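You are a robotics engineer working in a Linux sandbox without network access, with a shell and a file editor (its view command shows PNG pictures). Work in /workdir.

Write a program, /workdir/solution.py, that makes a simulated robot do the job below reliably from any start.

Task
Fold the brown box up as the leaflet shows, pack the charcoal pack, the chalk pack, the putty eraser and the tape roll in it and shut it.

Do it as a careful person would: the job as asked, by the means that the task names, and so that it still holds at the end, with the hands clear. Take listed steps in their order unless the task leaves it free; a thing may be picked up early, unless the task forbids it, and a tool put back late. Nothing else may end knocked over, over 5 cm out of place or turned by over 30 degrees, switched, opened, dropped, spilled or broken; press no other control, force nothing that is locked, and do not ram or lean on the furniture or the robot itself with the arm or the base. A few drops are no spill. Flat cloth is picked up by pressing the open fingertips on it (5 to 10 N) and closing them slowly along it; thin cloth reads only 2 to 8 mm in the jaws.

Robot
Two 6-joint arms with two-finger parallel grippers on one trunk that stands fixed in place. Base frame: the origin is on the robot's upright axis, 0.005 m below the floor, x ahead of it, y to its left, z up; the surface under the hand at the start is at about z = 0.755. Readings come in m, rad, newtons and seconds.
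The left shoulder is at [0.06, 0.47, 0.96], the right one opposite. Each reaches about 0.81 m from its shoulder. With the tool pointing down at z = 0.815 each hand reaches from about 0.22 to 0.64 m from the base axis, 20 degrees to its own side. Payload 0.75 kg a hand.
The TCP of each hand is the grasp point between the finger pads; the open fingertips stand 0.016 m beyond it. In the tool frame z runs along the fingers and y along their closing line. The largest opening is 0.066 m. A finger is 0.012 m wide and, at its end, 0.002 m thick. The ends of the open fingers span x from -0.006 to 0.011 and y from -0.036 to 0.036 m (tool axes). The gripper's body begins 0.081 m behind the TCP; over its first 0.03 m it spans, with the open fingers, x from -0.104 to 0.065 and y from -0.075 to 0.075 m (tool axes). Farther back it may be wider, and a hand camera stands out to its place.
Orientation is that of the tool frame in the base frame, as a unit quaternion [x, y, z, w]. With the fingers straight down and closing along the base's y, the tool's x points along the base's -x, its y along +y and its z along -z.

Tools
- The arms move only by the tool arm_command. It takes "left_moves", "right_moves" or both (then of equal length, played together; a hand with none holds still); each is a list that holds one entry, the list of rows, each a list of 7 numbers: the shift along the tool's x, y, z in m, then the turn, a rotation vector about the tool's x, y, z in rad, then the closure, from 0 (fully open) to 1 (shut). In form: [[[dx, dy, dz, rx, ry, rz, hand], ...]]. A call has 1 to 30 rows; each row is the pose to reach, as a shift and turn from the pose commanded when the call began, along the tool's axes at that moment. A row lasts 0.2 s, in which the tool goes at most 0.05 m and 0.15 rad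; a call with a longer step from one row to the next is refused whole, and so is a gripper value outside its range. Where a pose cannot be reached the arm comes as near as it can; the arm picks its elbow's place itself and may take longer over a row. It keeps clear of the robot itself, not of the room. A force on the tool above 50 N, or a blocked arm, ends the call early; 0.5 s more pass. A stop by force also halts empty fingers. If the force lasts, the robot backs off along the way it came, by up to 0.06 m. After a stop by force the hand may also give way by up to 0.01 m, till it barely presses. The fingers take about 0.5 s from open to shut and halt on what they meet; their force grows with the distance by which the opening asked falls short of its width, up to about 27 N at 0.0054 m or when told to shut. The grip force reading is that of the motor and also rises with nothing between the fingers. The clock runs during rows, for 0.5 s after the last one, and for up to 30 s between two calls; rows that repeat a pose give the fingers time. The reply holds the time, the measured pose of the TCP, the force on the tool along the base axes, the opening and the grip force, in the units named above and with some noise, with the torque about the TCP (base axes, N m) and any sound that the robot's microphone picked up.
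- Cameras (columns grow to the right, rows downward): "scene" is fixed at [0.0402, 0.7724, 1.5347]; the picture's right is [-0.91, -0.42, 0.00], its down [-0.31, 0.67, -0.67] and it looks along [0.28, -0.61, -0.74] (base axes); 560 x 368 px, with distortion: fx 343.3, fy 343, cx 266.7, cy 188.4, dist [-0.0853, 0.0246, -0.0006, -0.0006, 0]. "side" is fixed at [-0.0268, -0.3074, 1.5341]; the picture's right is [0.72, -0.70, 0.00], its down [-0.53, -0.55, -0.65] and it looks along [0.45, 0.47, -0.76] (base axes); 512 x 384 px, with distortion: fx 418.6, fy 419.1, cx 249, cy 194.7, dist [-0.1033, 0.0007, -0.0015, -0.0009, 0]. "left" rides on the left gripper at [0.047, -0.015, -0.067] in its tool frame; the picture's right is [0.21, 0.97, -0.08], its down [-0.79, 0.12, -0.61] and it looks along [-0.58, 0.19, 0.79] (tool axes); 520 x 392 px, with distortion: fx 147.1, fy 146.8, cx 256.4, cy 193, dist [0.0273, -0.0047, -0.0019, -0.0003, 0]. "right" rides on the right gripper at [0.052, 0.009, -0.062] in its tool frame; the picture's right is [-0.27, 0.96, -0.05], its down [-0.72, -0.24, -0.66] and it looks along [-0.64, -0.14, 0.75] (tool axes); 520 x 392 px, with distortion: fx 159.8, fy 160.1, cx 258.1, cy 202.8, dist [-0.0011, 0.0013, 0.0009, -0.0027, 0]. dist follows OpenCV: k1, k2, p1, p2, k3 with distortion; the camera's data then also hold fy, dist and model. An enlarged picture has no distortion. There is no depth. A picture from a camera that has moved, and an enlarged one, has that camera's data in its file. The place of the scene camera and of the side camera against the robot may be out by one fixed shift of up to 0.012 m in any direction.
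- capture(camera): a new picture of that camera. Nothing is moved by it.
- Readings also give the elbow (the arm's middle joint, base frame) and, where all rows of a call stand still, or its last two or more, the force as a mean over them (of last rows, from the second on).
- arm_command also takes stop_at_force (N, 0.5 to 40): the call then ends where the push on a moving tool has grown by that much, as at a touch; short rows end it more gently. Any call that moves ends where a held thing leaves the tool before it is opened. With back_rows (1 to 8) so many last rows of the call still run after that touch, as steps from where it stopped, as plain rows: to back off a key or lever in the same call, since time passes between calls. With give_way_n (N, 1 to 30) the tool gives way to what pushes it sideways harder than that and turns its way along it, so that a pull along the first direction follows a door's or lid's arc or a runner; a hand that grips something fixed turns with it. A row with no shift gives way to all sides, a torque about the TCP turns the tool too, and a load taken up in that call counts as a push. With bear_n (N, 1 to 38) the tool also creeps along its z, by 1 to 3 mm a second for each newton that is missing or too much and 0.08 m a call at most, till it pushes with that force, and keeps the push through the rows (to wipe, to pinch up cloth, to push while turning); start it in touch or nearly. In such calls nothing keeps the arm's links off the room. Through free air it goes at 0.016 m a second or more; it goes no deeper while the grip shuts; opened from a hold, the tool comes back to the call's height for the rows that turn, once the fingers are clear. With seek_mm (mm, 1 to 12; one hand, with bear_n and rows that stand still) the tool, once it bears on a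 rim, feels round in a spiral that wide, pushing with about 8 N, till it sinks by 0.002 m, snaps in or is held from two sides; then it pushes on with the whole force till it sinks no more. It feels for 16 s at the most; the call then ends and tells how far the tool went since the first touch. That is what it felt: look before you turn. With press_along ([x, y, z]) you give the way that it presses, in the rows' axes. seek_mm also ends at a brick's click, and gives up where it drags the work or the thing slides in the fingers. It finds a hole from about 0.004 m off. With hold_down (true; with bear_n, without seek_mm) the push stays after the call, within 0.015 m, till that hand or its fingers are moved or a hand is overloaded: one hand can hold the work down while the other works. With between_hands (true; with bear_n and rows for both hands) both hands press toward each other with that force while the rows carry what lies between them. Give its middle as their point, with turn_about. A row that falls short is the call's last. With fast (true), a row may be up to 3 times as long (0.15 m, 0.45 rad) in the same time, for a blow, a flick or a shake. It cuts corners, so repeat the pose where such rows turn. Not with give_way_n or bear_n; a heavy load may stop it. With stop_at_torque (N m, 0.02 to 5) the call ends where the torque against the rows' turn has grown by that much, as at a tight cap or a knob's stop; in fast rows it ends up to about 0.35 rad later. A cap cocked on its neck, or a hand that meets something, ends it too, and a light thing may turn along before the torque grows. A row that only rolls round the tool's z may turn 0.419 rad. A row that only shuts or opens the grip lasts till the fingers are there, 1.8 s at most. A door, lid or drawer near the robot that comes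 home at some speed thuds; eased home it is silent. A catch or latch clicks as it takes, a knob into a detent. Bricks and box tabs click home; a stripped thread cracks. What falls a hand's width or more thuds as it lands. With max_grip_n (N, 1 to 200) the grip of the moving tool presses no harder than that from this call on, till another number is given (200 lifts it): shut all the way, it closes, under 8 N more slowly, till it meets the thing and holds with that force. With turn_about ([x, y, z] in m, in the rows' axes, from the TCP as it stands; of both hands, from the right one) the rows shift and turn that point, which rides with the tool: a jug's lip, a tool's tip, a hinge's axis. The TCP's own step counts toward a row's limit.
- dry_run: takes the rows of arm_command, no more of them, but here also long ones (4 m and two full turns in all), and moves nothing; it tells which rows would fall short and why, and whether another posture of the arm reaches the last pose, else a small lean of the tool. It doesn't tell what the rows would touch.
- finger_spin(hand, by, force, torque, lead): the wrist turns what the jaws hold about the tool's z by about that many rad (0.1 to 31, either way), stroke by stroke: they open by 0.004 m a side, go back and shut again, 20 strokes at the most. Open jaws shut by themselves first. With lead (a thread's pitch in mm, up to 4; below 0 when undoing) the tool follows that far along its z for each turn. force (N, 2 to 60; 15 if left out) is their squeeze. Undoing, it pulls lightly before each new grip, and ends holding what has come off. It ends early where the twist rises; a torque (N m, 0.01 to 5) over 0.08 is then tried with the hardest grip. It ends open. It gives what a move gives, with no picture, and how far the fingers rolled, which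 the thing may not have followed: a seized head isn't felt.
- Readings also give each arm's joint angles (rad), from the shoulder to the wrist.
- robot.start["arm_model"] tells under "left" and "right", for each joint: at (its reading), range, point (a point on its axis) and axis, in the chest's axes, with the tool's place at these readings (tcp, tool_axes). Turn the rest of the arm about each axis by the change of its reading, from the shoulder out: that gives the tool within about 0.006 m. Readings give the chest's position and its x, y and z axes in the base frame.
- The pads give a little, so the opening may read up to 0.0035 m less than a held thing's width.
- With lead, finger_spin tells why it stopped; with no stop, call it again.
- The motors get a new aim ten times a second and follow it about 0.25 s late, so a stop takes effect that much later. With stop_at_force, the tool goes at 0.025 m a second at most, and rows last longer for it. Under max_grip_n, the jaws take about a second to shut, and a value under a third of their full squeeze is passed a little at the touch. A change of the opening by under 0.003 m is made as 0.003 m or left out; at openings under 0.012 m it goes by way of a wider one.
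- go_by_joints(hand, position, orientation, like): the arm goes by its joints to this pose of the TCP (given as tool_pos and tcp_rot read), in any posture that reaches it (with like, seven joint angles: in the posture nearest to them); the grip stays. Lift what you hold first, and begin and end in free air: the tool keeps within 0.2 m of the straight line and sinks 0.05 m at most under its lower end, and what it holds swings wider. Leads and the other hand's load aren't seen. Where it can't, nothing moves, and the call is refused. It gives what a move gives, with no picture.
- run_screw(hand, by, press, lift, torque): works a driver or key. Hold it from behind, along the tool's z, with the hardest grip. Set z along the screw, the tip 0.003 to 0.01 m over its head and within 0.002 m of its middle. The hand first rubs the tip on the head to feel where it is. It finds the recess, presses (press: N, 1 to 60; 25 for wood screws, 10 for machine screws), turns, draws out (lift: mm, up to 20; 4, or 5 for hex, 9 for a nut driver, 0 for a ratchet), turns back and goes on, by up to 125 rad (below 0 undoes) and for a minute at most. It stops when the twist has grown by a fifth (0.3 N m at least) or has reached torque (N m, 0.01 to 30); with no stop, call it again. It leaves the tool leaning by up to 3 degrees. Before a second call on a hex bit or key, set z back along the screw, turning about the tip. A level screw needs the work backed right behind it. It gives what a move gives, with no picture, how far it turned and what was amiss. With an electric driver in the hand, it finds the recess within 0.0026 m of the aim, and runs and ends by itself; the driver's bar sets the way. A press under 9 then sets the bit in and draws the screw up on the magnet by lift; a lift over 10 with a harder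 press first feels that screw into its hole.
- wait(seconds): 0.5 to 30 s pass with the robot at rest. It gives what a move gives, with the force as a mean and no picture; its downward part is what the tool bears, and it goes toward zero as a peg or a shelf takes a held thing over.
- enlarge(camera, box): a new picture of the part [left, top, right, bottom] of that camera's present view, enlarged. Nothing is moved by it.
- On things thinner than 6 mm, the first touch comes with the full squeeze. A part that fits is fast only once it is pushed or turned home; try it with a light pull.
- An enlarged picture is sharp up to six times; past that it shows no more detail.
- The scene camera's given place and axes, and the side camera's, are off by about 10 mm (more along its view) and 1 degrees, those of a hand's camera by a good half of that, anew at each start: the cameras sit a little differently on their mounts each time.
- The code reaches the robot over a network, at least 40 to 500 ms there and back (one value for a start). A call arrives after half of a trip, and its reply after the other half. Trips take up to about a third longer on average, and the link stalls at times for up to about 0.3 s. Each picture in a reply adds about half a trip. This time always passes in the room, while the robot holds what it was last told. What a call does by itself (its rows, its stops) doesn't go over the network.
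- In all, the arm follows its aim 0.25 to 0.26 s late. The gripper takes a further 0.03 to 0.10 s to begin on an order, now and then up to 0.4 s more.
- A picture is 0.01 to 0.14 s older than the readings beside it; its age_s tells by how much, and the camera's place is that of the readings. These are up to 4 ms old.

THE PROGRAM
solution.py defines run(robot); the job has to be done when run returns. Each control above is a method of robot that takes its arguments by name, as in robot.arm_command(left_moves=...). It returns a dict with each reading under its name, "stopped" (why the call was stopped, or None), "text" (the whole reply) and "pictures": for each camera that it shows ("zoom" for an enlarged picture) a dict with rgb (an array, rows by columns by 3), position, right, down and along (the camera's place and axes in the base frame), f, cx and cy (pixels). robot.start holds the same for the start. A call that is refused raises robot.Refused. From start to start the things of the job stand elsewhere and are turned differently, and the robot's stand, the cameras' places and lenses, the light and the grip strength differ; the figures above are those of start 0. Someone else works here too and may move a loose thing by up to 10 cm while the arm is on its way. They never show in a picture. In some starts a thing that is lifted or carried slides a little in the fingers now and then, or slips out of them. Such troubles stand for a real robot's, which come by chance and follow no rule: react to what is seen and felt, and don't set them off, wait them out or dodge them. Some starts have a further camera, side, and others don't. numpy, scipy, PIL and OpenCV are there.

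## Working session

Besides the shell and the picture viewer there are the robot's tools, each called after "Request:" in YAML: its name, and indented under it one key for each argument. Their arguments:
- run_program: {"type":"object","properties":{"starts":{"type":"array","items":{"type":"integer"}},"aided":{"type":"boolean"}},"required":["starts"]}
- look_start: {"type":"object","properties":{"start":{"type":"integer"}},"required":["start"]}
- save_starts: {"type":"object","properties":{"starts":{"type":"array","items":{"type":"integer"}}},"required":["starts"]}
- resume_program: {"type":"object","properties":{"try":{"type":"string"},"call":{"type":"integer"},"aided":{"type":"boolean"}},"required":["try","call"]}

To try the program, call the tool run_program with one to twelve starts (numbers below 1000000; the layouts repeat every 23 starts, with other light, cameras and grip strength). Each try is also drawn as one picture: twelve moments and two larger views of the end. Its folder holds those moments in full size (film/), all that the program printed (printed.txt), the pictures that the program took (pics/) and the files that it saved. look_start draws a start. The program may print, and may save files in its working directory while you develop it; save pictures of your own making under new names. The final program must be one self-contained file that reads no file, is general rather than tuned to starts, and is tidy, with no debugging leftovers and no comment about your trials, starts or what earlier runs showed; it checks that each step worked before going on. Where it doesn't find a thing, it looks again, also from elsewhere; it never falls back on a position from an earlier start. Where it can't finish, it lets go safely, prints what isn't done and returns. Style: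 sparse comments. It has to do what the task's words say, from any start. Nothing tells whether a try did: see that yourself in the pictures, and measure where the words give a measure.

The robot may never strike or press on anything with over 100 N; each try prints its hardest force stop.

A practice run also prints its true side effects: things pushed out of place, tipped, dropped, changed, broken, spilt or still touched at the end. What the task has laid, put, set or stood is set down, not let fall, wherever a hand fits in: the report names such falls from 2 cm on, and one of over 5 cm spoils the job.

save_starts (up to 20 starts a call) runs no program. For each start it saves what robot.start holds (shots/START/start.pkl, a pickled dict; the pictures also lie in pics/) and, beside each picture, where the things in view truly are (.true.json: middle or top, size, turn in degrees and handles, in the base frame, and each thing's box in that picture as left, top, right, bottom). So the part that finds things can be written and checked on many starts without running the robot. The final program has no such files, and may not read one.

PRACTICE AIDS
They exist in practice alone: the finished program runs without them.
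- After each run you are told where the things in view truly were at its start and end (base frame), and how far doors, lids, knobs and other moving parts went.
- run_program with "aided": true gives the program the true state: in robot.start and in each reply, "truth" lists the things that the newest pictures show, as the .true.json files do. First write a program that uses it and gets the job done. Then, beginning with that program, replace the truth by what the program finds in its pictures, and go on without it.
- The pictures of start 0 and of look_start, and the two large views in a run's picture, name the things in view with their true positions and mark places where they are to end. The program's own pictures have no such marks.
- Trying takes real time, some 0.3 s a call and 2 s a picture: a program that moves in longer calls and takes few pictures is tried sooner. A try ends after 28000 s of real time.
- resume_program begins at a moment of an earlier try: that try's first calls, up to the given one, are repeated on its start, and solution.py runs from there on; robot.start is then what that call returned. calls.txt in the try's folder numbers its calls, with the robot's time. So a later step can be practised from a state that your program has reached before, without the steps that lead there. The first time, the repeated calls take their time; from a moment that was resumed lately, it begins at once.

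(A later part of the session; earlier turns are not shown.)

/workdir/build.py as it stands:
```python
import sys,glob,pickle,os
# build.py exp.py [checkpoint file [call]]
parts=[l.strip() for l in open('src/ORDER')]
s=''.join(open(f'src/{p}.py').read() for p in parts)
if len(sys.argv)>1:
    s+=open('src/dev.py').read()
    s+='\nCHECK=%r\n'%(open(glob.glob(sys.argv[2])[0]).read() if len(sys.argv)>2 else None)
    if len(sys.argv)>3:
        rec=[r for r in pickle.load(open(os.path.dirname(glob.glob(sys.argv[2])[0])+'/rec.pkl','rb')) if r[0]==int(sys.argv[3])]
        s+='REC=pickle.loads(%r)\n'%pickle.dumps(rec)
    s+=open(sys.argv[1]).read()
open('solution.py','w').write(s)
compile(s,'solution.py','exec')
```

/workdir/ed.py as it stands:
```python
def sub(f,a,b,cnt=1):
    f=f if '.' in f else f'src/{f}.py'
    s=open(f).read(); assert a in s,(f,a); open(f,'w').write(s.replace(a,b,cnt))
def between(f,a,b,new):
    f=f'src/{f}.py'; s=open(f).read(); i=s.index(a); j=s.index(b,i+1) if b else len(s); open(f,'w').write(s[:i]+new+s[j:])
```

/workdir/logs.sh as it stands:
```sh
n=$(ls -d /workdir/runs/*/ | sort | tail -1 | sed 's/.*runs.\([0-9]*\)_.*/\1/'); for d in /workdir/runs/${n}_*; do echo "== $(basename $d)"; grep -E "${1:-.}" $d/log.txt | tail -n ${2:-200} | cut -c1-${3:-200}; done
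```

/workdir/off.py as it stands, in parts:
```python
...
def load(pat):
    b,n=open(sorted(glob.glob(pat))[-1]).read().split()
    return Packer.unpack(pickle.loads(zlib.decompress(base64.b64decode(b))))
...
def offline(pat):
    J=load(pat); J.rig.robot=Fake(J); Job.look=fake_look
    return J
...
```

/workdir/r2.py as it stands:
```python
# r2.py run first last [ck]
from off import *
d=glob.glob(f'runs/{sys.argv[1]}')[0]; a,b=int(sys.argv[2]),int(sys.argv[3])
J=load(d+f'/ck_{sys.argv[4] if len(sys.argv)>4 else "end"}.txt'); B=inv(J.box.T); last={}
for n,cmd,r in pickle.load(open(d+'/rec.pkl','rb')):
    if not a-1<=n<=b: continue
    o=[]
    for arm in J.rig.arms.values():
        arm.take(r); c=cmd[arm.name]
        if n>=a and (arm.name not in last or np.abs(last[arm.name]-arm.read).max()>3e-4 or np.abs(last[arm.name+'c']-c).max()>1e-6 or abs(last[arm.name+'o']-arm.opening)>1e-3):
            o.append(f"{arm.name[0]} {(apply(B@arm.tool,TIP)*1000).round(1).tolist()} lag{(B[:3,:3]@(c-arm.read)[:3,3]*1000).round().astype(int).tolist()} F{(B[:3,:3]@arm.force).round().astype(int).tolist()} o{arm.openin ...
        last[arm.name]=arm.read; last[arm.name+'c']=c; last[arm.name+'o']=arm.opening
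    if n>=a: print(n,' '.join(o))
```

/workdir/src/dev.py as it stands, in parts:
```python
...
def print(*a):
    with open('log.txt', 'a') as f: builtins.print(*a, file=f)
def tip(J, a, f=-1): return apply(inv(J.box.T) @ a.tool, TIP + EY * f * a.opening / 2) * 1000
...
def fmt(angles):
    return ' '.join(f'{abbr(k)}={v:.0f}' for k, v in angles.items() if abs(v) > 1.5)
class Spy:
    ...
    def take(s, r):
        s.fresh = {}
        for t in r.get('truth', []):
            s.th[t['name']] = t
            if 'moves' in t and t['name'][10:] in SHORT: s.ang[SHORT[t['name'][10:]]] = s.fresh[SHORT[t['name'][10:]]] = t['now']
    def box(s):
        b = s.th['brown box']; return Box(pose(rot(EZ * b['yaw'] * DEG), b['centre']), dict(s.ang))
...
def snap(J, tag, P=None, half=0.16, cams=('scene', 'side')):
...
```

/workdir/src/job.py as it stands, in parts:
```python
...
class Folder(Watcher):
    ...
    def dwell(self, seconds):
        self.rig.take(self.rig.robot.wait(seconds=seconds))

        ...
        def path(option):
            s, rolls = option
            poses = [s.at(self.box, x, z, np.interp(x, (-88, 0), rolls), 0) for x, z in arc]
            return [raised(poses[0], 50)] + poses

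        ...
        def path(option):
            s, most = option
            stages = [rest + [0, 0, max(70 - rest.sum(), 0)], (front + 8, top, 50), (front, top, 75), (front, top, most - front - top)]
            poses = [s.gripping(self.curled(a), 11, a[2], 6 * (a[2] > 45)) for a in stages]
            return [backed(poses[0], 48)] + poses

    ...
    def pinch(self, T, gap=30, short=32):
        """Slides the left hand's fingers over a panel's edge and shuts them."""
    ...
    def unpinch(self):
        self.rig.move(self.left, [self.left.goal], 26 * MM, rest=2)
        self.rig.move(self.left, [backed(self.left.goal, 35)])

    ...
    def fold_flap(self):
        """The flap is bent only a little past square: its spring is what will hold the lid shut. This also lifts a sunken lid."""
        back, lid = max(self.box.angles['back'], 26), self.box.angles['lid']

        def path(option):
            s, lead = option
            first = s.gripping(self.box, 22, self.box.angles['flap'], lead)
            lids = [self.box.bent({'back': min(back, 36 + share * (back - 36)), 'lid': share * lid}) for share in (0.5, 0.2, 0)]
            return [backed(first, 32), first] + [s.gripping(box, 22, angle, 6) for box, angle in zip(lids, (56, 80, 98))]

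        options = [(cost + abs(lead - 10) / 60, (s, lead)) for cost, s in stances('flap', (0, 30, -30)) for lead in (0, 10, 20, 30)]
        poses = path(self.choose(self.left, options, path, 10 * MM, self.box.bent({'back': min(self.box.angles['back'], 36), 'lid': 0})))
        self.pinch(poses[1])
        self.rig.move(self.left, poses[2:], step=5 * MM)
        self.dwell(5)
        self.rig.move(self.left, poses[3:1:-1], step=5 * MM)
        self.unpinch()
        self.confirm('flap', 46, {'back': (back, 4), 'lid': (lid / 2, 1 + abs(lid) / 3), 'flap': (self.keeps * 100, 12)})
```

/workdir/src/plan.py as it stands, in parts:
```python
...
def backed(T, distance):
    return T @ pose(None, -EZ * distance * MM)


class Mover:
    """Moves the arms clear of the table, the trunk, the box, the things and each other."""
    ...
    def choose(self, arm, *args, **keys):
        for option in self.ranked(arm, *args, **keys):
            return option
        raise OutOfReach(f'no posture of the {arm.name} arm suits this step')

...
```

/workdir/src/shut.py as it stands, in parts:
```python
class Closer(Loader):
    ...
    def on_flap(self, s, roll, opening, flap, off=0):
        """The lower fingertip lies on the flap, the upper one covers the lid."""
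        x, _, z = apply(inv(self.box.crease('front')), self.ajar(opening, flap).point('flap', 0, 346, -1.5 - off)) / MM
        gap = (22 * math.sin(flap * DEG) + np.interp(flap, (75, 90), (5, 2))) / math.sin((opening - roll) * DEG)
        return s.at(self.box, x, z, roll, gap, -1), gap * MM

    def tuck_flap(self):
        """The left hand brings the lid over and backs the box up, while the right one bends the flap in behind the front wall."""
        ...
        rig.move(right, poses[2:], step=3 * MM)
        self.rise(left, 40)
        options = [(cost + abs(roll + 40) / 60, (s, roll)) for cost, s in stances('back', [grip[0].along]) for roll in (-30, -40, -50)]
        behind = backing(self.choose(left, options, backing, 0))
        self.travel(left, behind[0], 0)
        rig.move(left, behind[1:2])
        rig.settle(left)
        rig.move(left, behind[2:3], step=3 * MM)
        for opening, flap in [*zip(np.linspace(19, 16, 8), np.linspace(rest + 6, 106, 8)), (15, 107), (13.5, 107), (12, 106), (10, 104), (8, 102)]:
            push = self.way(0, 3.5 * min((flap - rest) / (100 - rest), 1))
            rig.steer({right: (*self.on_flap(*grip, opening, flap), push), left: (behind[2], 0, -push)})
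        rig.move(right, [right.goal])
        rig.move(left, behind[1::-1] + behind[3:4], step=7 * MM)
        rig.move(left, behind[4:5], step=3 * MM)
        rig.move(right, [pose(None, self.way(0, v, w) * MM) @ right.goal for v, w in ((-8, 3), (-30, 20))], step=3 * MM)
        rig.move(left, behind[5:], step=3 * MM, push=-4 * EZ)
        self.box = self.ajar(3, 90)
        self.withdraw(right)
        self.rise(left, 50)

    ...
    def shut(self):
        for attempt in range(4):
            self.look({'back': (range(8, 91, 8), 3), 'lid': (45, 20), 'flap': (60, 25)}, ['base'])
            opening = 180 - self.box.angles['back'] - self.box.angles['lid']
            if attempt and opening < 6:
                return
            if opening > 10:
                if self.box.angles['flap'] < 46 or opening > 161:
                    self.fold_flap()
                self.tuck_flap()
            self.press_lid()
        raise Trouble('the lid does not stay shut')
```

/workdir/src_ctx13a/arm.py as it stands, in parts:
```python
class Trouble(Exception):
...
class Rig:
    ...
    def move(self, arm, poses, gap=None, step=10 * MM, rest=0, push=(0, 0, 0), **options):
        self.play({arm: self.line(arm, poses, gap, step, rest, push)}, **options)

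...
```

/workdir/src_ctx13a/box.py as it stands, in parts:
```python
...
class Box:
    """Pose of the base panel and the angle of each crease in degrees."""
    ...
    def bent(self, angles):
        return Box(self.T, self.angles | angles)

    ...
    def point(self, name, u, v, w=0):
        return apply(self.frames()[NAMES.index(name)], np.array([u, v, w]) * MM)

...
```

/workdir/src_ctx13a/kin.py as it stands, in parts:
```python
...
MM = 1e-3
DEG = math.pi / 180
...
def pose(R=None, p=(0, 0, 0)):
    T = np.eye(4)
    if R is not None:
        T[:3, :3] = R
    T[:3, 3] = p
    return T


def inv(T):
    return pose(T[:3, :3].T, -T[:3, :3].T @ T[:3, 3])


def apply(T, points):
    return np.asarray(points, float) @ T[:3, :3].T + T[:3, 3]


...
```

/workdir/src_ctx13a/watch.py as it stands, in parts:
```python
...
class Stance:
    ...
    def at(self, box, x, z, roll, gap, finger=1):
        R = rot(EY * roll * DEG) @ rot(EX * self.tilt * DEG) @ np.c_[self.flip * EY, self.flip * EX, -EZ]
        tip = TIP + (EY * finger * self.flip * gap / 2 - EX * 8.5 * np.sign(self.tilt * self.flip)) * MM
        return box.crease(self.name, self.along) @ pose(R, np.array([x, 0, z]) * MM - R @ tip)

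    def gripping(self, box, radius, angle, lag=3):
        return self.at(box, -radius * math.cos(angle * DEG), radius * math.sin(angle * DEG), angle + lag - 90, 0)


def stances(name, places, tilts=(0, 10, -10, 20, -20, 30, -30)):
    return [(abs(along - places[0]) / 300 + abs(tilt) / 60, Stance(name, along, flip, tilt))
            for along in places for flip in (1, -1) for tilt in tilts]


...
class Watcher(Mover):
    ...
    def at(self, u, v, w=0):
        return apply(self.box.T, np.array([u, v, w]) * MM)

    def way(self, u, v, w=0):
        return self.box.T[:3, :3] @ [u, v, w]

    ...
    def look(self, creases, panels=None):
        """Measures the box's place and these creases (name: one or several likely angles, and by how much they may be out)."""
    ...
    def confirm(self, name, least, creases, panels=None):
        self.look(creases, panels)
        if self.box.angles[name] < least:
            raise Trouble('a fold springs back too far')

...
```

```bash
cd /workdir && python3 r2.py 090_start150 790 836 20 | cut -c1-170
```

```text
790 r [-0.5,-75.7,52.7] lag[2,6,29] F[11,14,-11] o0.0 g0
791 r [-0.9,-75.5,45.8] lag[1,6,9] F[-8,-13,8] o0.0 g0
792 r [-0.5,-76.1,44.0] lag[-1,-8,-14] F[4,7,9] o0.0 g0
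793 l [2.6,318.1,100.2] lag[1,-1,7] F[7,5,-1] o0.0 g0
794 l [-0.2,113.5,193.2] lag[4,-2,10] F[-6,2,-4] o0.0 g0
795 l [1.7,9.9,121.2] lag[3,-3,4] F[-14,7,2] o0.0 g0
796 l [2.0,9.8,120.7] lag[2,-3,4] F[-14,8,3] o0.0 g0 r [0.7,-125.7,87.3] lag[1,2,26] F[9,14,-10] o0.0 g0
797 l [0.2,-9.9,85.6] lag[4,-4,6] F[-13,9,3] o0.0 g0
798 l [0.3,-10.0,85.4] lag[4,-4,6] F[-13,9,4] o0.0 g0 r [-37.2,-92.7,125.0] lag[1,4,9] F[-10,-18,0] o31.1 g0
799 r [-20.3,-89.2,132.2] lag[0,5,9] F[-10,-20,-1] o31.1 g0
800 r [-19.8,-81.9,118.9] lag[0,6,9] F[-7,-13,3] o31.1 g0
801 r [-20.6,-82.9,115.1] lag[-1,3,6] F[3,6,5] o31.1 g0
802 r [-21.6,-83.7,115.8] lag[2,7,12] F[-10,-19,-2] o31.1 g0
803 r [-18.4,-80.0,120.5] lag[3,4,10] F[-11,-19,-1] o31.1 g0
804 l [-0.0,-10.3,84.6] lag[5,-4,7] F[-13,8,3] o0.0 g0 r [-17.0,-77.5,103.8] lag[-3,2,3] F[2,5,6] o31.1 g0
805 l [0.3,-10.6,124.7] lag[4,-4,24] F[-2,1,-10] o0.0 g0 r [-16.9,-77.3,103.5] lag[-3,2,3] F[3,4,8] o31.1 g0
806 l [-21.4,118.4,75.5] lag[5,0,13] F[14,-3,-6] o0.0 g0 r [-17.2,-77.8,102.2] lag[-2,2,4] F[4,6,5] o31.1 g0
807 l [-21.1,118.2,35.4] lag[2,0,1] F[-6,0,5] o0.0 g0
808 l [-19.2,117.4,36.2] lag[4,-2,4] F[-13,1,4] o0.0 g0
809 l [-18.7,97.8,35.5] lag[5,-2,5] F[-12,4,6] o0.0 g0
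810 l [-17.2,97.1,36.1] lag[2,-3,5] F[1,1,2] o0.0 g0 r [-17.8,-76.4,102.3] lag[-3,5,7] F[5,4,5] o31.3 g1
811 l [-19.3,96.9,35.0] lag[0,-3,6] F[6,3,0] o0.0 g0 r [-20.5,-75.7,99.0] lag[-3,5,6] F[0,-5,5] o34.5 g1
812 l [-20.1,97.2,34.7] lag[-1,-5,8] F[11,2,-4] o0.0 g0 r [-21.1,-75.3,91.7] lag[-3,6,8] F[-2,-9,4] o34.5 g1
813 l [-22.0,97.0,35.0] lag[0,-5,9] F[8,2,-3] o0.0 g0 r [-22.1,-74.6,89.7] lag[-3,8,9] F[-7,-20,4] o34.5 g2
814 l [-23.8,97.3,35.0] lag[2,-6,10] F[-1,5,-4] o0.0 g0 r [-22.5,-72.1,85.7] lag[-2,8,11] F[-11,-26,3] o35.0 g2
815 l [-24.0,98.3,34.7] lag[4,-8,12] F[-7,10,0] o0.0 g0 r [-21.0,-71.7,83.9] lag[-3,10,13] F[-11,-32,4] o33.4 g5
816 l [-21.0,100.2,36.8] lag[3,-12,11] F[-9,12,0] o0.0 g0 r [-18.9,-69.5,84.2] lag[-5,11,12] F[-11,-32,4] o33.1 g4
817 l [-19.6,101.2,37.3] lag[2,-14,10] F[-11,13,0] o0.0 g0 r [-18.2,-68.0,84.2] lag[-7,12,9] F[-10,-34,7] o33.4 g4
818 l [-19.6,102.4,36.5] lag[2,-17,10] F[-5,16,3] o0.0 g0 r [-18.6,-68.2,79.8] lag[-10,10,3] F[-2,-20,6] o33.6 g5
819 l [-19.3,102.0,36.4] lag[1,-20,9] F[-3,20,2] o0.0 g0 r [-19.0,-70.0,68.9] lag[-10,12,8] F[0,-13,10] o33.8 g6
820 l [-18.9,101.2,35.5] lag[0,-22,10] F[-2,22,5] o0.0 g0 r [-18.3,-70.9,67.4] lag[-11,14,9] F[-6,-31,9] o34.0 g7
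821 l [-24.2,80.7,38.1] lag[4,-4,8] F[-1,3,-1] o0.0 g0 r [-29.6,-60.8,65.8] lag[0,6,7] F[-8,-20,6] o37.0 g0
822 l [-22.3,83.2,38.8] lag[6,-1,6] F[-12,0,2] o0.0 g0 r [-28.1,-58.5,64.9] lag[4,-1,0] F[-7,-9,8] o36.8 g0
823 l [-21.8,82.8,39.2] lag[5,-1,5] F[-12,-1,3] o0.0 g1 r [-21.3,-64.4,62.0] lag[6,-4,-1] F[2,11,8] o38.4 g0
824 l [-14.4,-24.8,86.5] lag[5,-4,6] F[-12,8,3] o0.0 g0 r [-16.2,-70.1,55.9] lag[1,1,5] F[-2,-1,4] o39.1 g0
825 l [-15.1,-26.2,65.7] lag[0,-1,1] F[5,-1,5] o0.0 g0
826 r [-15.8,-98.3,78.0] lag[3,5,27] F[10,21,-4] o39.1 g0
827 l [-14.9,-28.4,52.8] lag[-1,3,-6] F[5,-2,12] o0.0 g0 r [-15.8,-98.5,78.0] lag[3,5,27] F[10,21,-5] o39.1 g0
828 l [-14.8,-28.5,52.7] lag[-1,3,-5] F[4,-3,11] o0.0 g0 r [-15.3,-99.6,126.9] lag[3,6,33] F[-2,-1,-9] o39.1 g0
829 l [-14.8,-28.5,52.6] lag[-1,3,-5] F[4,-1,10] o0.0 g0 r [-76.2,-448.8,338.4] lag[-2,-3,5] F[8,11,6] o66.0 g0
830 l [-15.0,-26.5,98.7] lag[6,-4,23] F[-3,1,-8] o0.0 g0
831 l [0.0,-62.6,116.1] lag[2,-3,8] F[-16,16,-2] o0.0 g0
832 l [-0.8,-63.7,87.3] lag[1,0,2] F[5,-4,7] o0.0 g0
833 l [0.4,-61.9,85.3] lag[3,1,6] F[-7,4,2] o0.0 g0
834 l [3.1,-63.3,52.2] lag[0,2,-3] F[4,-6,11] o0.0 g0
835 l [2.8,-63.0,51.2] lag[0,3,-4] F[6,-6,11] o0.0 g0
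836 l [2.8,-63.1,51.0] lag[-1,4,-6] F[8,-9,13] o0.0 g0
```

```bash
cd /workdir && cat > src/e6.py <<'E'
def experiment(J,rig,L,R,spy):
    steer=Rig.steer; k=[0]
    def f(s,goals,**kw):
        if k[0]==0:
            T=inv(J.box.T)@R.goal; print('#grip z',T[:3,2].round(2),'x',T[:3,0].round(2))
        if k[0] in (0,4,7,10): snap(J,'st',J.at(0,-80,70),0.09,('side' if 'side' in J.fixed else 'scene','right'))
        steer(s,goals,**kw); k[0]+=1
        b=Box(pose(),dict(spy.ang)); B=inv(J.box.T)@J.frame@spy.box().T
        e=apply(B,b.point('lid',0,324))*1000
        print(f"#{spy.n} lo{tip(J,R,1)[1:].round().tolist()} {tip(J,R,-1)[1:].round().tolist()} edge{e[1:].round().tolist()} v{B[1,3]*1000:.0f} Fl{(J.box.T[:3,:3].T@L.force)[1]:.0f} g{spy.last['right_grip_force']:.0f}",[spy.ang.get(n) for n in ('back','lid','flap')])
    Rig.steer=f
    J.look({'back': (range(8, 91, 8), 3), 'lid': (45, 20), 'flap': (60, 25)}, ['base'])
    J.tuck_flap(); print('#END',fmt(spy.ang))
E
python3 build.py src/e6.py 'runs/090_start150/ck_20.txt'
```

```text
(no output)
```

Request:
resume_program:
  try: "090_start150"
  call: 779
  aided: true

```text
start 150: the program ran to its end; ended at 1891 s after 59 calls; force stops 0; side effects: none; picture: runs/091_start150/film.png
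truly, at the start (base frame, m): brown box middle [0.502, 0.234, 0.754], turned 4.0 degrees; charcoal pack middle [0.581, -0.098, 0.769], turned -103.0 degrees; brown box inside top [0.502, 0.236, 0.755], turned 4.0 degrees; chalk pack middle [0.519, -0.069, 0.769], turned -127.0 degrees; putty eraser middle [0.445, -0.04, 0.768], turned -75.0 degrees; tape roll middle [0.379, -0.035, 0.769], turned -174.0 degrees; brown box left front ear middle [0.397, 0.105, 0.754], turned to -0.0 degrees (shut 90.0, open 0.0); brown box left side middle [0.388, 0.226, 0.754], turned to 0.0 degrees (shut 90.0, open 0.0); narrow green board middle [0.476, -0.07, 0.756], turned -101.0 degrees; red drape middle [0.455, -0.292, 0.771], its own corners [[0.421, -0.278, 0.753], [0.379, -0.348, 0.769], [0.529, -0.347, 0.753], [0.473, -0.202, 0.753]], 29% lying open; brown box front wall middle [0.51, 0.115, 0.754], turned to -0.0 degrees (shut 90.0, open 0.0); brown box wall top middle [0.512, 0.089, 0.754], turned to 0.0 degrees (shut 90.0, open 0.0); brown box inner wall middle [0.514, 0.064, 0.754], turned to 0.0 degrees (shut 90.0, open 0.0); brown box left back ear middle [0.381, 0.345, 0.754], turned to 0.0 degrees (shut 90.0, open 0.0); brown box back wall middle [0.494, 0.353, 0.754], turned to -0.0 degrees (shut 90.0, open 0.0); brown box right front ear middle [0.624, 0.12, 0.754], turned to -0.0 degrees (shut 90.0, open 0.0)
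truly, at the end (base frame, m): brown box middle [0.403, 0.152, 0.754], turned -3.0 degrees; charcoal pack middle [0.429, 0.133, 0.764], turned -109.0 degrees; brown box inside top [0.403, 0.154, 0.755], turned -3.0 degrees; chalk pack middle [0.357, 0.124, 0.764], turned -93.0 degrees; putty eraser middle [0.458, 0.21, 0.763], turned -20.0 degrees; tape roll middle [0.368, 0.209, 0.764], turned 12.0 degrees; brown box lid middle [0.403, 0.159, 0.795], turned to 94.6 degrees (shut 90.0, open 0.0); brown box wall top middle [0.397, 0.059, 0.798], turned to 92.4 degrees (shut 90.0, open 0.0); brown box lid flap middle [0.398, 0.067, 0.774], turned to 85.0 degrees (shut 90.0, open 0.0); brown box inner wall middle [0.397, 0.063, 0.776], turned to 86.7 degrees (shut 90.0, open 0.0); brown box left lid wing middle [0.318, 0.162, 0.778], turned to 95.0 degrees (shut 90.0, open 0.0); brown box front wall middle [0.397, 0.056, 0.776], turned to 89.4 degrees (shut 90.0, open 0.0); brown box left front ear middle [0.334, 0.063, 0.776], turned to 89.6 degrees (shut 90.0, open 0.0); brown box left side middle [0.311, 0.158, 0.776], turned to 89.6 degrees (shut 90.0, open 0.0); brown box right front ear middle [0.46, 0.055, 0.776], turned to 89.6 degrees (shut 90.0, open 0.0); brown box right lid wing middle [0.488, 0.152, 0.778], turned to 96.3 degrees (shut 90.0, open 0.0)
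truly, parts that move: brown box left front ear turns from 90 (shut) to 0 (open) degrees: -0 at the start, -2.3 to 142.1 on the way, 89.6 at the end; brown box left side turns from 90 (shut) to 0 (open) degrees: 0 at the start, -0.4 to 136.2 on the way, 89.6 at the end; brown box front wall turns from 90 (shut) to 0 (open) degrees: -0 at the start, -3.4 to 90.6 on the way, 89.4 at the end; brown box wall top turns from 90 (shut) to 0 (open) degrees: 0 at the start, -0.1 to 94 on the way, 92.4 at the end; brown box inner wall turns from 90 (shut) to 0 (open) degrees: 0 at the start, 0 to 125.4 on the way, 86.7 at the end; brown box left back ear turns from 90 (shut) to 0 (open) degrees: 0 at the start, -2.9 to 145 on the way, 89.3 at the end; brown box back wall turns from 90 (shut) to 0 (open) degrees: -0 at the start, -2.1 to 90.5 on the way, 86.9 at the end; brown box right front ear turns from 90 (shut) to 0 (open) degrees: -0 at the start, -2.9 to 147.5 on the way, 89.6 at the end
```

```bash
cd /workdir && ./logs.sh . 40 190; cat > t21.py <<'E'
import sys,glob,cv2,numpy as np
from PIL import Image
fs=sorted(glob.glob('runs/'+sys.argv[1]+'/s[0-9]*.png'),key=lambda f:(f.split('_')[-1],f))
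ims=[cv2.resize(np.array(Image.open(f).convert('RGB')),(360,270)) for f in fs]
while len(ims)%4: ims.append(ims[0]*0)
Image.fromarray(np.vstack([np.hstack(ims[i:i+4]) for i in range(0,len(ims),4)])).save('v/m.png')
E
python3 t21.py 091_start150
```

```text
== 091_start150
#785 LOOK [392,135] -8 d[1,-2] a0.76 top=92(-8) inner=87(+10) back=29(-1) lid=45(-45) flap=60(-3)
#grip z [-0.   0.5 -0.9] x [ 1.  0. -0.]
#812 lo[-92.0, 90.0] [-65.0, 106.0] edge[-78.0, 99.0] v-0 Fl3 g1 [90.4, 72.3, 59.8]
#813 lo[-91.0, 90.0] [-61.0, 107.0] edge[-78.0, 102.0] v-1 Fl2 g0 [89.6, 72.2, 68.9]
#814 lo[-90.0, 83.0] [-60.0, 101.0] edge[-79.0, 97.0] v-1 Fl2 g0 [89.6, 73.8, 75.9]
#815 lo[-87.0, 83.0] [-57.0, 101.0] edge[-80.0, 90.0] v-1 Fl5 g2 [88.3, 77.5, 78.2]
#818 lo[-86.0, 79.0] [-56.0, 96.0] edge[-79.0, 85.0] v-1 Fl6 g2 [85.9, 81.3, 77.1]
#819 lo[-85.0, 75.0] [-57.0, 92.0] edge[-80.0, 83.0] v-1 Fl9 g3 [86.0, 82.0, 83.0]
#820 lo[-83.0, 75.0] [-55.0, 92.0] edge[-79.0, 84.0] v0 Fl10 g4 [86.0, 81.9, 94.0]
#823 lo[-82.0, 70.0] [-54.0, 87.0] edge[-79.0, 79.0] v1 Fl10 g4 [86.2, 83.2, 100.4]
#824 lo[-81.0, 70.0] [-53.0, 86.0] edge[-79.0, 79.0] v1 Fl13 g5 [86.2, 83.4, 107.0]
#825 lo[-82.0, 65.0] [-53.0, 82.0] edge[-81.0, 75.0] v0 Fl12 g5 [86.4, 84.8, 113.0]
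#828 lo[-82.0, 61.0] [-53.0, 78.0] edge[-82.0, 70.0] v0 Fl12 g5 [86.5, 86.0, 115.1]
#829 lo[-83.0, 53.0] [-51.0, 72.0] edge[-84.0, 62.0] v-1 Fl11 g5 [86.7, 88.2, 115.3]
#830 lo[-83.0, 47.0] [-51.0, 65.0] edge[-84.0, 56.0] v-1 Fl11 g5 [86.9, 90.0, 115.9]
#END top=92 s-=90 inner=87 front=89 fe-=90 fe+=90 s+=90 be-=89 be+=89 back=87 w-=95 flap=85 lid=95 w+=96
CHECKPOINT end call 838
```

View /workdir/v/m.png

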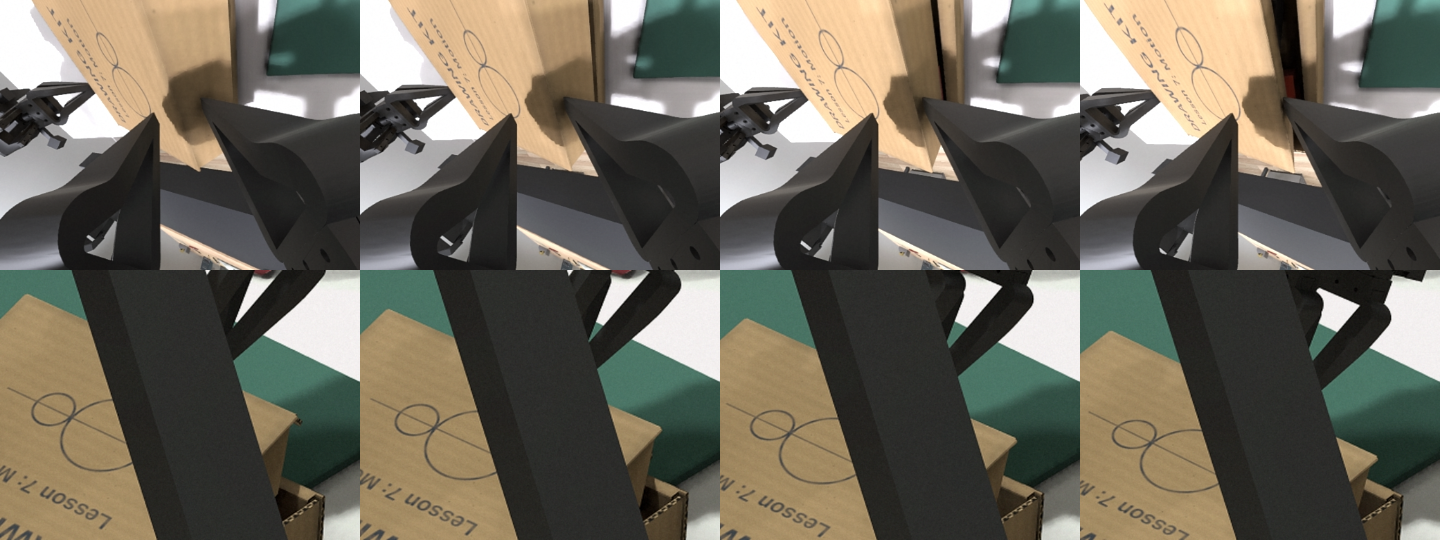

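```bash
cd /workdir && cat > t22.py <<'E'
from off import *
for d in sorted(glob.glob('runs/'+sys.argv[1])):
    J=load(d+'/ck_20.txt' if os.path.exists(d+'/ck_20.txt') else d+'/ck_end.txt'); B=inv(J.box.T); rec=pickle.load(open(d+'/rec.pkl','rb')); runs=[[]]
    for (m,c0,_),(n,c,r) in zip(rec,rec[1:]):
        if all(np.abs(c[k]-c0[k]).max()>1e-7 for k in c):
            for a in J.rig.arms.values(): a.take(r)
            runs[-1].append([(B[:3,:3]@(c[a.name]-a.read)[:3,3])[1]*1000 for a in (J.left,J.right)]+[(B[:3,:3]@J.left.force)[1],r['right_grip_force']])
        elif len(runs[-1])>=10: runs.append([])
        else: runs[-1]=[]
    x=np.array(runs[0]).round().astype(int)
    if len(x): print(d[5:],'lag',*(x[3:,1]-x[3:,0]),'| Fl',*x[3::2,2],'| g',*x[3::2,3])
E
python3 t22.py '084*'; python3 t22.py '09[01]*'
```

```text
084_start47 lag 12 13 14 16 16 15 16 15 14 13 | Fl 9 9 10 6 7 | g 1 3 3 3 2
084_start48 lag 9 9 10 14 16 15 16 18 17 15 | Fl 0 -1 10 15 9 | g 1 1 3 3 2
084_start49 lag 11 12 16 19 20 18 18 17 16 16 | Fl 8 8 15 16 14 | g 1 2 3 4 3
084_start50 lag 13 15 19 23 27 26 20 12 7 4 | Fl -1 5 12 10 -3 | g 1 2 3 2 2
084_start51 lag 12 13 13 15 13 11 10 10 10 11 | Fl 1 2 7 7 6 | g 1 2 2 1 1
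084_start52 lag 17 17 17 18 17 12 11 8 8 8 | Fl 12 11 10 11 8 | g 1 1 1 2 1
090_start119 lag 15 16 16 16 14 10 10 9 9 9 | Fl 10 10 10 9 8 | g 1 1 2 3 1
090_start133 lag 11 11 12 13 15 10 12 12 11 11 | Fl 2 0 6 12 6 | g 2 1 2 3 2
090_start146 lag 14 13 15 17 18 12 12 11 10 9 | Fl -2 0 9 11 7 | g 1 1 2 2 2
090_start149 lag 16 17 19 19 17 11 10 9 8 7 | Fl 8 9 12 7 2 | g 1 1 2 2 1
090_start150 lag 13 14 18 23 26 27 32 36 10 0 | Fl 2 10 13 20 3 | g 2 5 4 6 0
090_start151 lag 14 14 16 16 15 11 10 10 9 8 | Fl 2 5 6 6 4 | g 1 1 2 2 1
090_start153 lag 12 13 15 15 14 10 10 10 11 11 | Fl 5 6 7 7 5 | g 1 2 2 2 1
090_start157 lag 14 14 15 17 15 10 9 8 9 11 | Fl 6 6 9 7 2 | g 1 2 2 1 1
091_start150 lag 12 15 19 22 24 22 23 23 22 20 | Fl 5 9 10 12 11 | g 2 3 4 5 5
```

```bash
cd /workdir && cat > /tmp/e.py <<'E'
from ed import *
between('job','''        """The flap is bent only a little past square''',None,'''        """The flap is bent only a little past square: its spring is what will hold the lid shut. This also lifts a sunken lid."""
        back, lid = max(self.box.angles['back'], 26), self.box.angles['lid']

        def path(option):
            s, lead, most = option
            first = s.gripping(self.box, 22, self.box.angles['flap'], lead)
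            lids = [self.box.bent({'back': min(back, 36 + share * (back - 36)), 'lid': share * lid}) for share in (0.5, 0.2, 0)]
            return [backed(first, 32), first] + [s.gripping(box, 22, angle, 6) for box, angle in zip(lids, (self.keeps * most, 86, most))]

        options = [(cost + abs(lead - 10) / 60 + (112 - most) / 8, (s, lead, most))
                   for cost, s in stances('flap', (0, 30, -30)) for lead in (0, 10, 20, 30) for most in (112, 105, 98)]
        option = self.choose(self.left, options, path, 10 * MM, self.box.bent({'back': min(self.box.angles['back'], 36), 'lid': 0}))
        poses = path(option)
        self.pinch(poses[1])
        self.rig.move(self.left, poses[2:], step=5 * MM)
        self.dwell(8)
        self.rig.move(self.left, poses[3:1:-1], step=5 * MM)
        self.unpinch()
        self.confirm('flap', 50, {'back': (back, 4), 'lid': (lid / 2, 1 + abs(lid) / 3), 'flap': (self.keeps * option[2], 12)})
''')
sub('shut',"point('flap', 0, 346, -1.5 - off)","point('flap', 0, 324 + reach, -1.5 - off)")
sub('shut','''the upper one covers the lid."""
''','''the upper one covers the lid."""
        reach = np.interp(opening, (8, 13), (22, 25))
''')
sub('shut',"gap = (22 * math.sin(flap * DEG) + np.interp(flap, (75, 90), (5, 2)))","gap = (reach * math.sin(flap * DEG) + np.interp(flap, (75, 90), (4, 2)))")
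sub('shut',"['flap'] < 46 or","['flap'] < 50 or")
E
PYTHONPATH=. python3 /tmp/e.py && cat > t23.py <<'E'
from off import *
ch=Mover.choose
def f(J,arm,o,p,*a,**k):
    r=ch(J,arm,o,p,*a,**k)
    if p.__name__=='path': print(r[1:],r[0].tilt,end=' ')
    return r
Mover.choose=f
for d in sorted(glob.glob('runs/0[89][04]_*/ck_15.txt'))[-14:]:
    J=offline(d); J.fold_flap()
E
python3 t23.py; sed -i "s/^    J.look({'back'/    J.look({}); J.fold_flap(); J.dwell(20); J.look({'back'/; /snap(J,'st'/d; s/J.tuck_flap(); print/J.tuck_flap(); J.press_lid(); J.dwell(30); J.look({}); print/" src/e6.py; python3 build.py src/e6.py 'runs/090_start150/ck_20.txt'
```

```text
(10, 112) 0 (10, 112) 0 (10, 112) 0 (10, 112) 0 (10, 112) 0 (10, 112) 0 (10, 112) 0 (10, 112) 0 (10, 112) 0 (10, 112) 0 (10, 112) 0 (10, 112) 0 (10, 112) 0 (10, 112) 0 
```

Request:
resume_program:
  try: "090_start150"
  call: 779
  aided: true

```text
start 150: the program ran to its end; ended at 2022 s after 87 calls; force stops 0; side effects: none; picture: runs/092_start150/film.png
truly, at the start (base frame, m): brown box middle [0.502, 0.234, 0.754], turned 4.0 degrees; charcoal pack middle [0.581, -0.098, 0.769], turned -103.0 degrees; brown box inside top [0.502, 0.236, 0.755], turned 4.0 degrees; chalk pack middle [0.519, -0.069, 0.769], turned -127.0 degrees; putty eraser middle [0.445, -0.04, 0.768], turned -75.0 degrees; tape roll middle [0.379, -0.035, 0.769], turned -174.0 degrees; brown box left front ear middle [0.397, 0.105, 0.754], turned to -0.0 degrees (shut 90.0, open 0.0); brown box left side middle [0.388, 0.226, 0.754], turned to 0.0 degrees (shut 90.0, open 0.0); narrow green board middle [0.476, -0.07, 0.756], turned -101.0 degrees; red drape middle [0.455, -0.292, 0.771], its own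 corners [[0.421, -0.278, 0.753], [0.379, -0.348, 0.769], [0.529, -0.347, 0.753], [0.473, -0.202, 0.753]], 29% lying open; brown box front wall middle [0.51, 0.115, 0.754], turned to -0.0 degrees (shut 90.0, open 0.0); brown box wall top middle [0.512, 0.089, 0.754], turned to 0.0 degrees (shut 90.0, open 0.0); brown box inner wall middle [0.514, 0.064, 0.754], turned to 0.0 degrees (shut 90.0, open 0.0); brown box left back ear middle [0.381, 0.345, 0.754], turned to 0.0 degrees (shut 90.0, open 0.0); brown box back wall middle [0.494, 0.353, 0.754], turned to -0.0 degrees (shut 90.0, open 0.0); brown box right front ear middle [0.624, 0.12, 0.754], turned to -0.0 degrees (shut 90.0, open 0.0)
truly, at the end (base frame, m): brown box middle [0.393, 0.129, 0.754], turned -7.0 degrees; charcoal pack middle [0.418, 0.107, 0.764], turned -113.0 degrees; brown box inside top [0.393, 0.131, 0.755], turned -7.0 degrees; chalk pack middle [0.347, 0.102, 0.764], turned -96.0 degrees; putty eraser middle [0.452, 0.181, 0.763], turned -23.0 degrees; tape roll middle [0.362, 0.183, 0.764], turned 9.0 degrees; brown box lid middle [0.393, 0.136, 0.795], turned to 94.7 degrees (shut 90.0, open 0.0); brown box left lid wing middle [0.308, 0.144, 0.778], turned to 95.4 degrees (shut 90.0, open 0.0); brown box left side middle [0.302, 0.14, 0.776], turned to 89.6 degrees (shut 90.0, open 0.0); brown box back wall middle [0.404, 0.226, 0.776], turned to 87.4 degrees (shut 90.0, open 0.0); brown box left back ear middle [0.338, 0.23, 0.776], turned to 89.4 degrees (shut 90.0, open 0.0); brown box wall top middle [0.382, 0.036, 0.798], turned to 92.4 degrees (shut 90.0, open 0.0); brown box right lid wing middle [0.478, 0.124, 0.778], turned to 96.3 degrees (shut 90.0, open 0.0); brown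 box lid flap middle [0.383, 0.044, 0.774], turned to 84.9 degrees (shut 90.0, open 0.0); brown box right back ear middle [0.469, 0.214, 0.776], turned to 89.4 degrees (shut 90.0, open 0.0); brown box inner wall middle [0.382, 0.04, 0.776], turned to 86.7 degrees (shut 90.0, open 0.0)
truly, parts that move: brown box left front ear turns from 90 (shut) to 0 (open) degrees: -0 at the start, -0 to 89.6 on the way, 89.6 at the end; brown box left side turns from 90 (shut) to 0 (open) degrees: 0 at the start, 0 to 89.7 on the way, 89.6 at the end; brown box front wall turns from 90 (shut) to 0 (open) degrees: -0 at the start, -0 to 89.5 on the way, 89.4 at the end; brown box wall top turns from 90 (shut) to 0 (open) degrees: 0 at the start, 0 to 92.5 on the way, 92.4 at the end; brown box inner wall turns from 90 (shut) to 0 (open) degrees: 0 at the start, 0 to 86.7 on the way, 86.7 at the end; brown box left back ear turns from 90 (shut) to 0 (open) degrees: 0 at the start, 0 to 89.9 on the way, 89.4 at the end; brown box back wall turns from 90 (shut) to 0 (open) degrees: -0 at the start, -0 to 90.5 on the way, 87.4 at the end; brown box right front ear turns from 90 (shut) to 0 (open) degrees: -0 at the start, -0 to 89.6 on the way, 89.6 at the end
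```

```bash
cd /workdir && ./logs.sh . 40 190
```

```text
== 092_start150
#785 LOOK [392,135] -8 d[1,-1] a0.77 top=92(-8) inner=87(+10)
#799 LOOK [388,137] -8 d[1,-1] a0.81 top=92(-8) back=30(-1) lid=-1(+1) flap=69(-2)
#807 LOOK [388,137] -8 d[1,-2] a0.75 top=92(-8) inner=87(+10) back=30(-1) lid=-1(+1) flap=60(+8)
#grip z [ 0.   0.5 -0.9] x [ 1.  0. -0.]
#833 lo[-88.0, 89.0] [-57.0, 107.0] edge[-75.0, 105.0] v0 Fl6 g0 [89.0, 71.9, 75.2]
#834 lo[-86.0, 87.0] [-55.0, 106.0] edge[-76.0, 104.0] v-1 Fl1 g0 [88.8, 72.2, 86.2]
#835 lo[-86.0, 82.0] [-55.0, 101.0] edge[-78.0, 100.0] v-1 Fl1 g1 [88.7, 73.9, 90.2]
#836 lo[-85.0, 79.0] [-54.0, 98.0] edge[-78.0, 98.0] v-1 Fl3 g1 [88.5, 74.7, 96.1]
#837 lo[-85.0, 74.0] [-54.0, 93.0] edge[-80.0, 93.0] v-2 Fl4 g2 [88.3, 76.3, 99.2]
#838 lo[-86.0, 70.0] [-54.0, 88.0] edge[-82.0, 89.0] v-3 Fl3 g2 [88.2, 77.8, 101.3]
#839 lo[-80.0, 72.0] [-49.0, 90.0] edge[-79.0, 91.0] v-1 Fl3 g1 [86.9, 78.5, 109.0]
#840 lo[-80.0, 70.0] [-49.0, 88.0] edge[-79.0, 89.0] v-1 Fl4 g2 [86.7, 79.2, 109.2]
#841 lo[-81.0, 64.0] [-50.0, 83.0] edge[-80.0, 84.0] v-1 Fl4 g1 [86.6, 81.1, 109.0]
#842 lo[-81.0, 61.0] [-50.0, 79.0] edge[-82.0, 80.0] v-2 Fl6 g0 [86.5, 82.3, 110.4]
#843 lo[-82.0, 58.0] [-51.0, 76.0] edge[-82.0, 78.0] v-2 Fl6 g1 [86.4, 83.3, 109.3]
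#844 lo[-82.0, 56.0] [-50.0, 75.0] edge[-83.0, 76.0] v-3 Fl4 g2 [86.3, 84.0, 111.2]
#845 lo[-83.0, 51.0] [-51.0, 70.0] edge[-83.0, 71.0] v-2 Fl2 g1 [86.5, 85.3, 109.0]
#866 LOOK [391,132] -7 d[0,-1] a0.75 top=92(-8) inner=87(+10) lid=95(-5)
#END lid=95 top=92 w-=95 s-=90 flap=85 inner=87 front=89 fe-=90 w+=96 back=87 be-=89 be+=89
CHECKPOINT end call 866
```

```bash
cd /workdir && cat > /tmp/e.py <<'E'
from ed import *
sub('shut','''        for opening, flap in [*zip(''','''        self.box = self.box.bent({'back': 48, 'lid': 45})  # where the lid springs to if it gets away
        for opening, flap in [*zip(''')
sub('shut','''left: (behind[2], 0, -push)})
''','''left: (behind[2], 0, -push)})
            if (right.command - right.read - left.command + left.read)[:3, 3] @ self.way(0, 1) > 30 * MM:
                raise Trouble('the flap does not go in')
''')
E
PYTHONPATH=. python3 /tmp/e.py; python3 r2.py 090_start119 477 484 10 | cut -c1-150; grep TROUBLE runs/090_start146/log.txt | sed 's/: the force.*one//' ; python3 r2.py 090_start146 716 728 19 | cut -c1-150; sed -n '/#695/,/CHECKPOINT 20/p' runs/090_start146/log.txt | grep THINGS | cut -c1-170; sed -n '/def pick_up/,/def pack/p' src/pack.py
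```

```text
477 r [-4.9,-72.1,44.8] lag[-12,-4,-23] F[9,-1,18] o0.0 g21
478 r [-5.0,-71.9,44.0] lag[-19,-7,-37] F[11,1,25] o0.0 g21
479 r [-4.9,-71.7,43.5] lag[-26,-10,-50] F[11,-2,31] o0.0 g21
480 r [-4.8,-71.7,43.4] lag[-28,-11,-55] F[4,-8,36] o0.0 g21
481 r [-4.9,-71.7,43.4] lag[-31,-13,-59] F[7,-6,37] o0.0 g21
482 r [-4.8,-71.6,42.9] lag[-33,-14,-64] F[8,-6,39] o0.0 g20
483 l [-140.5,187.9,332.6] lag[0,0,4] F[1,1,2] o65.5 g0 r [-5.0,-69.3,47.9] lag[3,4,17] F[0,1,2] o0.0 g0
484 r [-6.3,-71.4,45.3] lag[4,6,31] F[9,11,-8] o0.0 g0
#695 TROUBLE 20 the charcoal pack is no longer there @ pack:1936 transfer:1910 pick_up:1896
#725 TROUBLE 20 stopped in row 7 (right hand) @ pack:1936 transfer:1910 pick_up:1901
716 l [-128.0,293.3,348.7] lag[-5,2,5] F[10,-9,6] o65.9 g0 r [122.8,-278.5,183.6] lag[4,0,7] F[-19,-5,-4] o65.6 g0
718 r [-128.6,-309.0,347.3] lag[-4,-3,5] F[9,7,7] o65.6 g0
719 r [53.3,-36.3,64.8] lag[2,6,7] F[-15,-17,2] o65.6 g0
721 r [54.5,-30.1,50.3] lag[-2,-3,-15] F[3,2,20] o57.2 g1
722 r [54.3,-30.2,50.8] lag[3,-6,1] F[8,12,11] o57.0 g0
723 r [54.2,-30.7,51.3] lag[3,-11,-9] F[11,18,14] o56.4 g0
724 r [54.1,-31.0,51.6] lag[2,-15,-18] F[10,18,18] o56.4 g0
725 l [-128.1,293.4,348.7] lag[0,0,4] F[-1,2,-2] o65.9 g0 r [55.5,-29.0,51.5] lag[4,5,18] F[7,10,4] o57.0 g0
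726 r [54.6,-30.3,52.4] lag[8,8,34] F[-4,-3,-7] o57.0 g0
727 r [55.0,-30.8,53.1] lag[8,8,35] F[1,2,-8] o65.9 g0
728 r [49.3,-43.2,104.7] lag[3,2,31] F[14,18,-4] o65.9 g0
#718 THINGS char [442,-29] d11 z-21 13° TILT23 | chal [350,52] d2 z1 -0° | putt [412,75] d2 z1 -0° | tape [360,-40] d1 z1 0°
#750 THINGS char [444,-26] d11 z-21 12° TILT23 | chal [351,52] d2 z1 -0° | putt [414,75] d1 z1 -0° | tape [362,-39] d2 z1 0°
#775 THINGS char [432,-3] d1 z0 -0° | chal [353,50] d1 z1 -0° | putt [415,74] d1 z1 -1° | tape [365,-41] d0 z1 0°
    def pick_up(self, name, slot):
        arm, rig, thing = slot.arm, self.rig, self.things[name]
        self.park(self.other(arm))
        self.travel(arm, raised(thing.T @ slot.grip, 55), FULL_GAP)
        self.check_place(name, arm)
        T, width = thing.T @ slot.grip, width_in(thing, slot.grip)
        gap = self.finger_room(name, T)[0]
        rig.move(arm, [raised(T, 24)], gap, rest=2)
        rig.settle(arm, axes=(1, 1, 0.5))
        rig.move(arm, [T], step=3 * MM)
        if arm.error()[2] > -8 * MM:
            rig.move(arm, [T], 0, rest=6, max_grip_n=10)
        if arm.gap or not thing.size[:2].min() - 8 * MM < arm.opening < width + 8 * MM:
            rig.move(arm, [T], gap, rest=2)
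            raise Trouble(f'the {name} is not in the fingers')

    def transfer(self, name, slot):
        arm, rig = slot.arm, self.rig
        self.pick_up(name, slot)
        width = arm.opening
        self.rise(arm, 55)
        thing, T = self.things.pop(name), self.box.T @ slot.place @ slot.held
        arm.load = apply(inv(slot.held), -thing.outline())
        if arm.opening > width - 8 * MM:
            self.approach(arm, raised(T, 1), 0, 60, 24)
        if arm.opening < width - 8 * MM:
            raise Trouble(f'the {name} slipped out of the fingers')
        rig.move(arm, [raised(T, -1)], push=-2 * EZ, rest=1)
        rig.move(arm, [raised(T, 1)], arm.opening + 11 * MM, rest=3)
        arm.load = np.zeros((0, 3))
        self.rise(arm, 65)
        self.things[name] = Thing(self.box.T @ slot.place, thing.size, thing.round)

    def pack(self, count):
```

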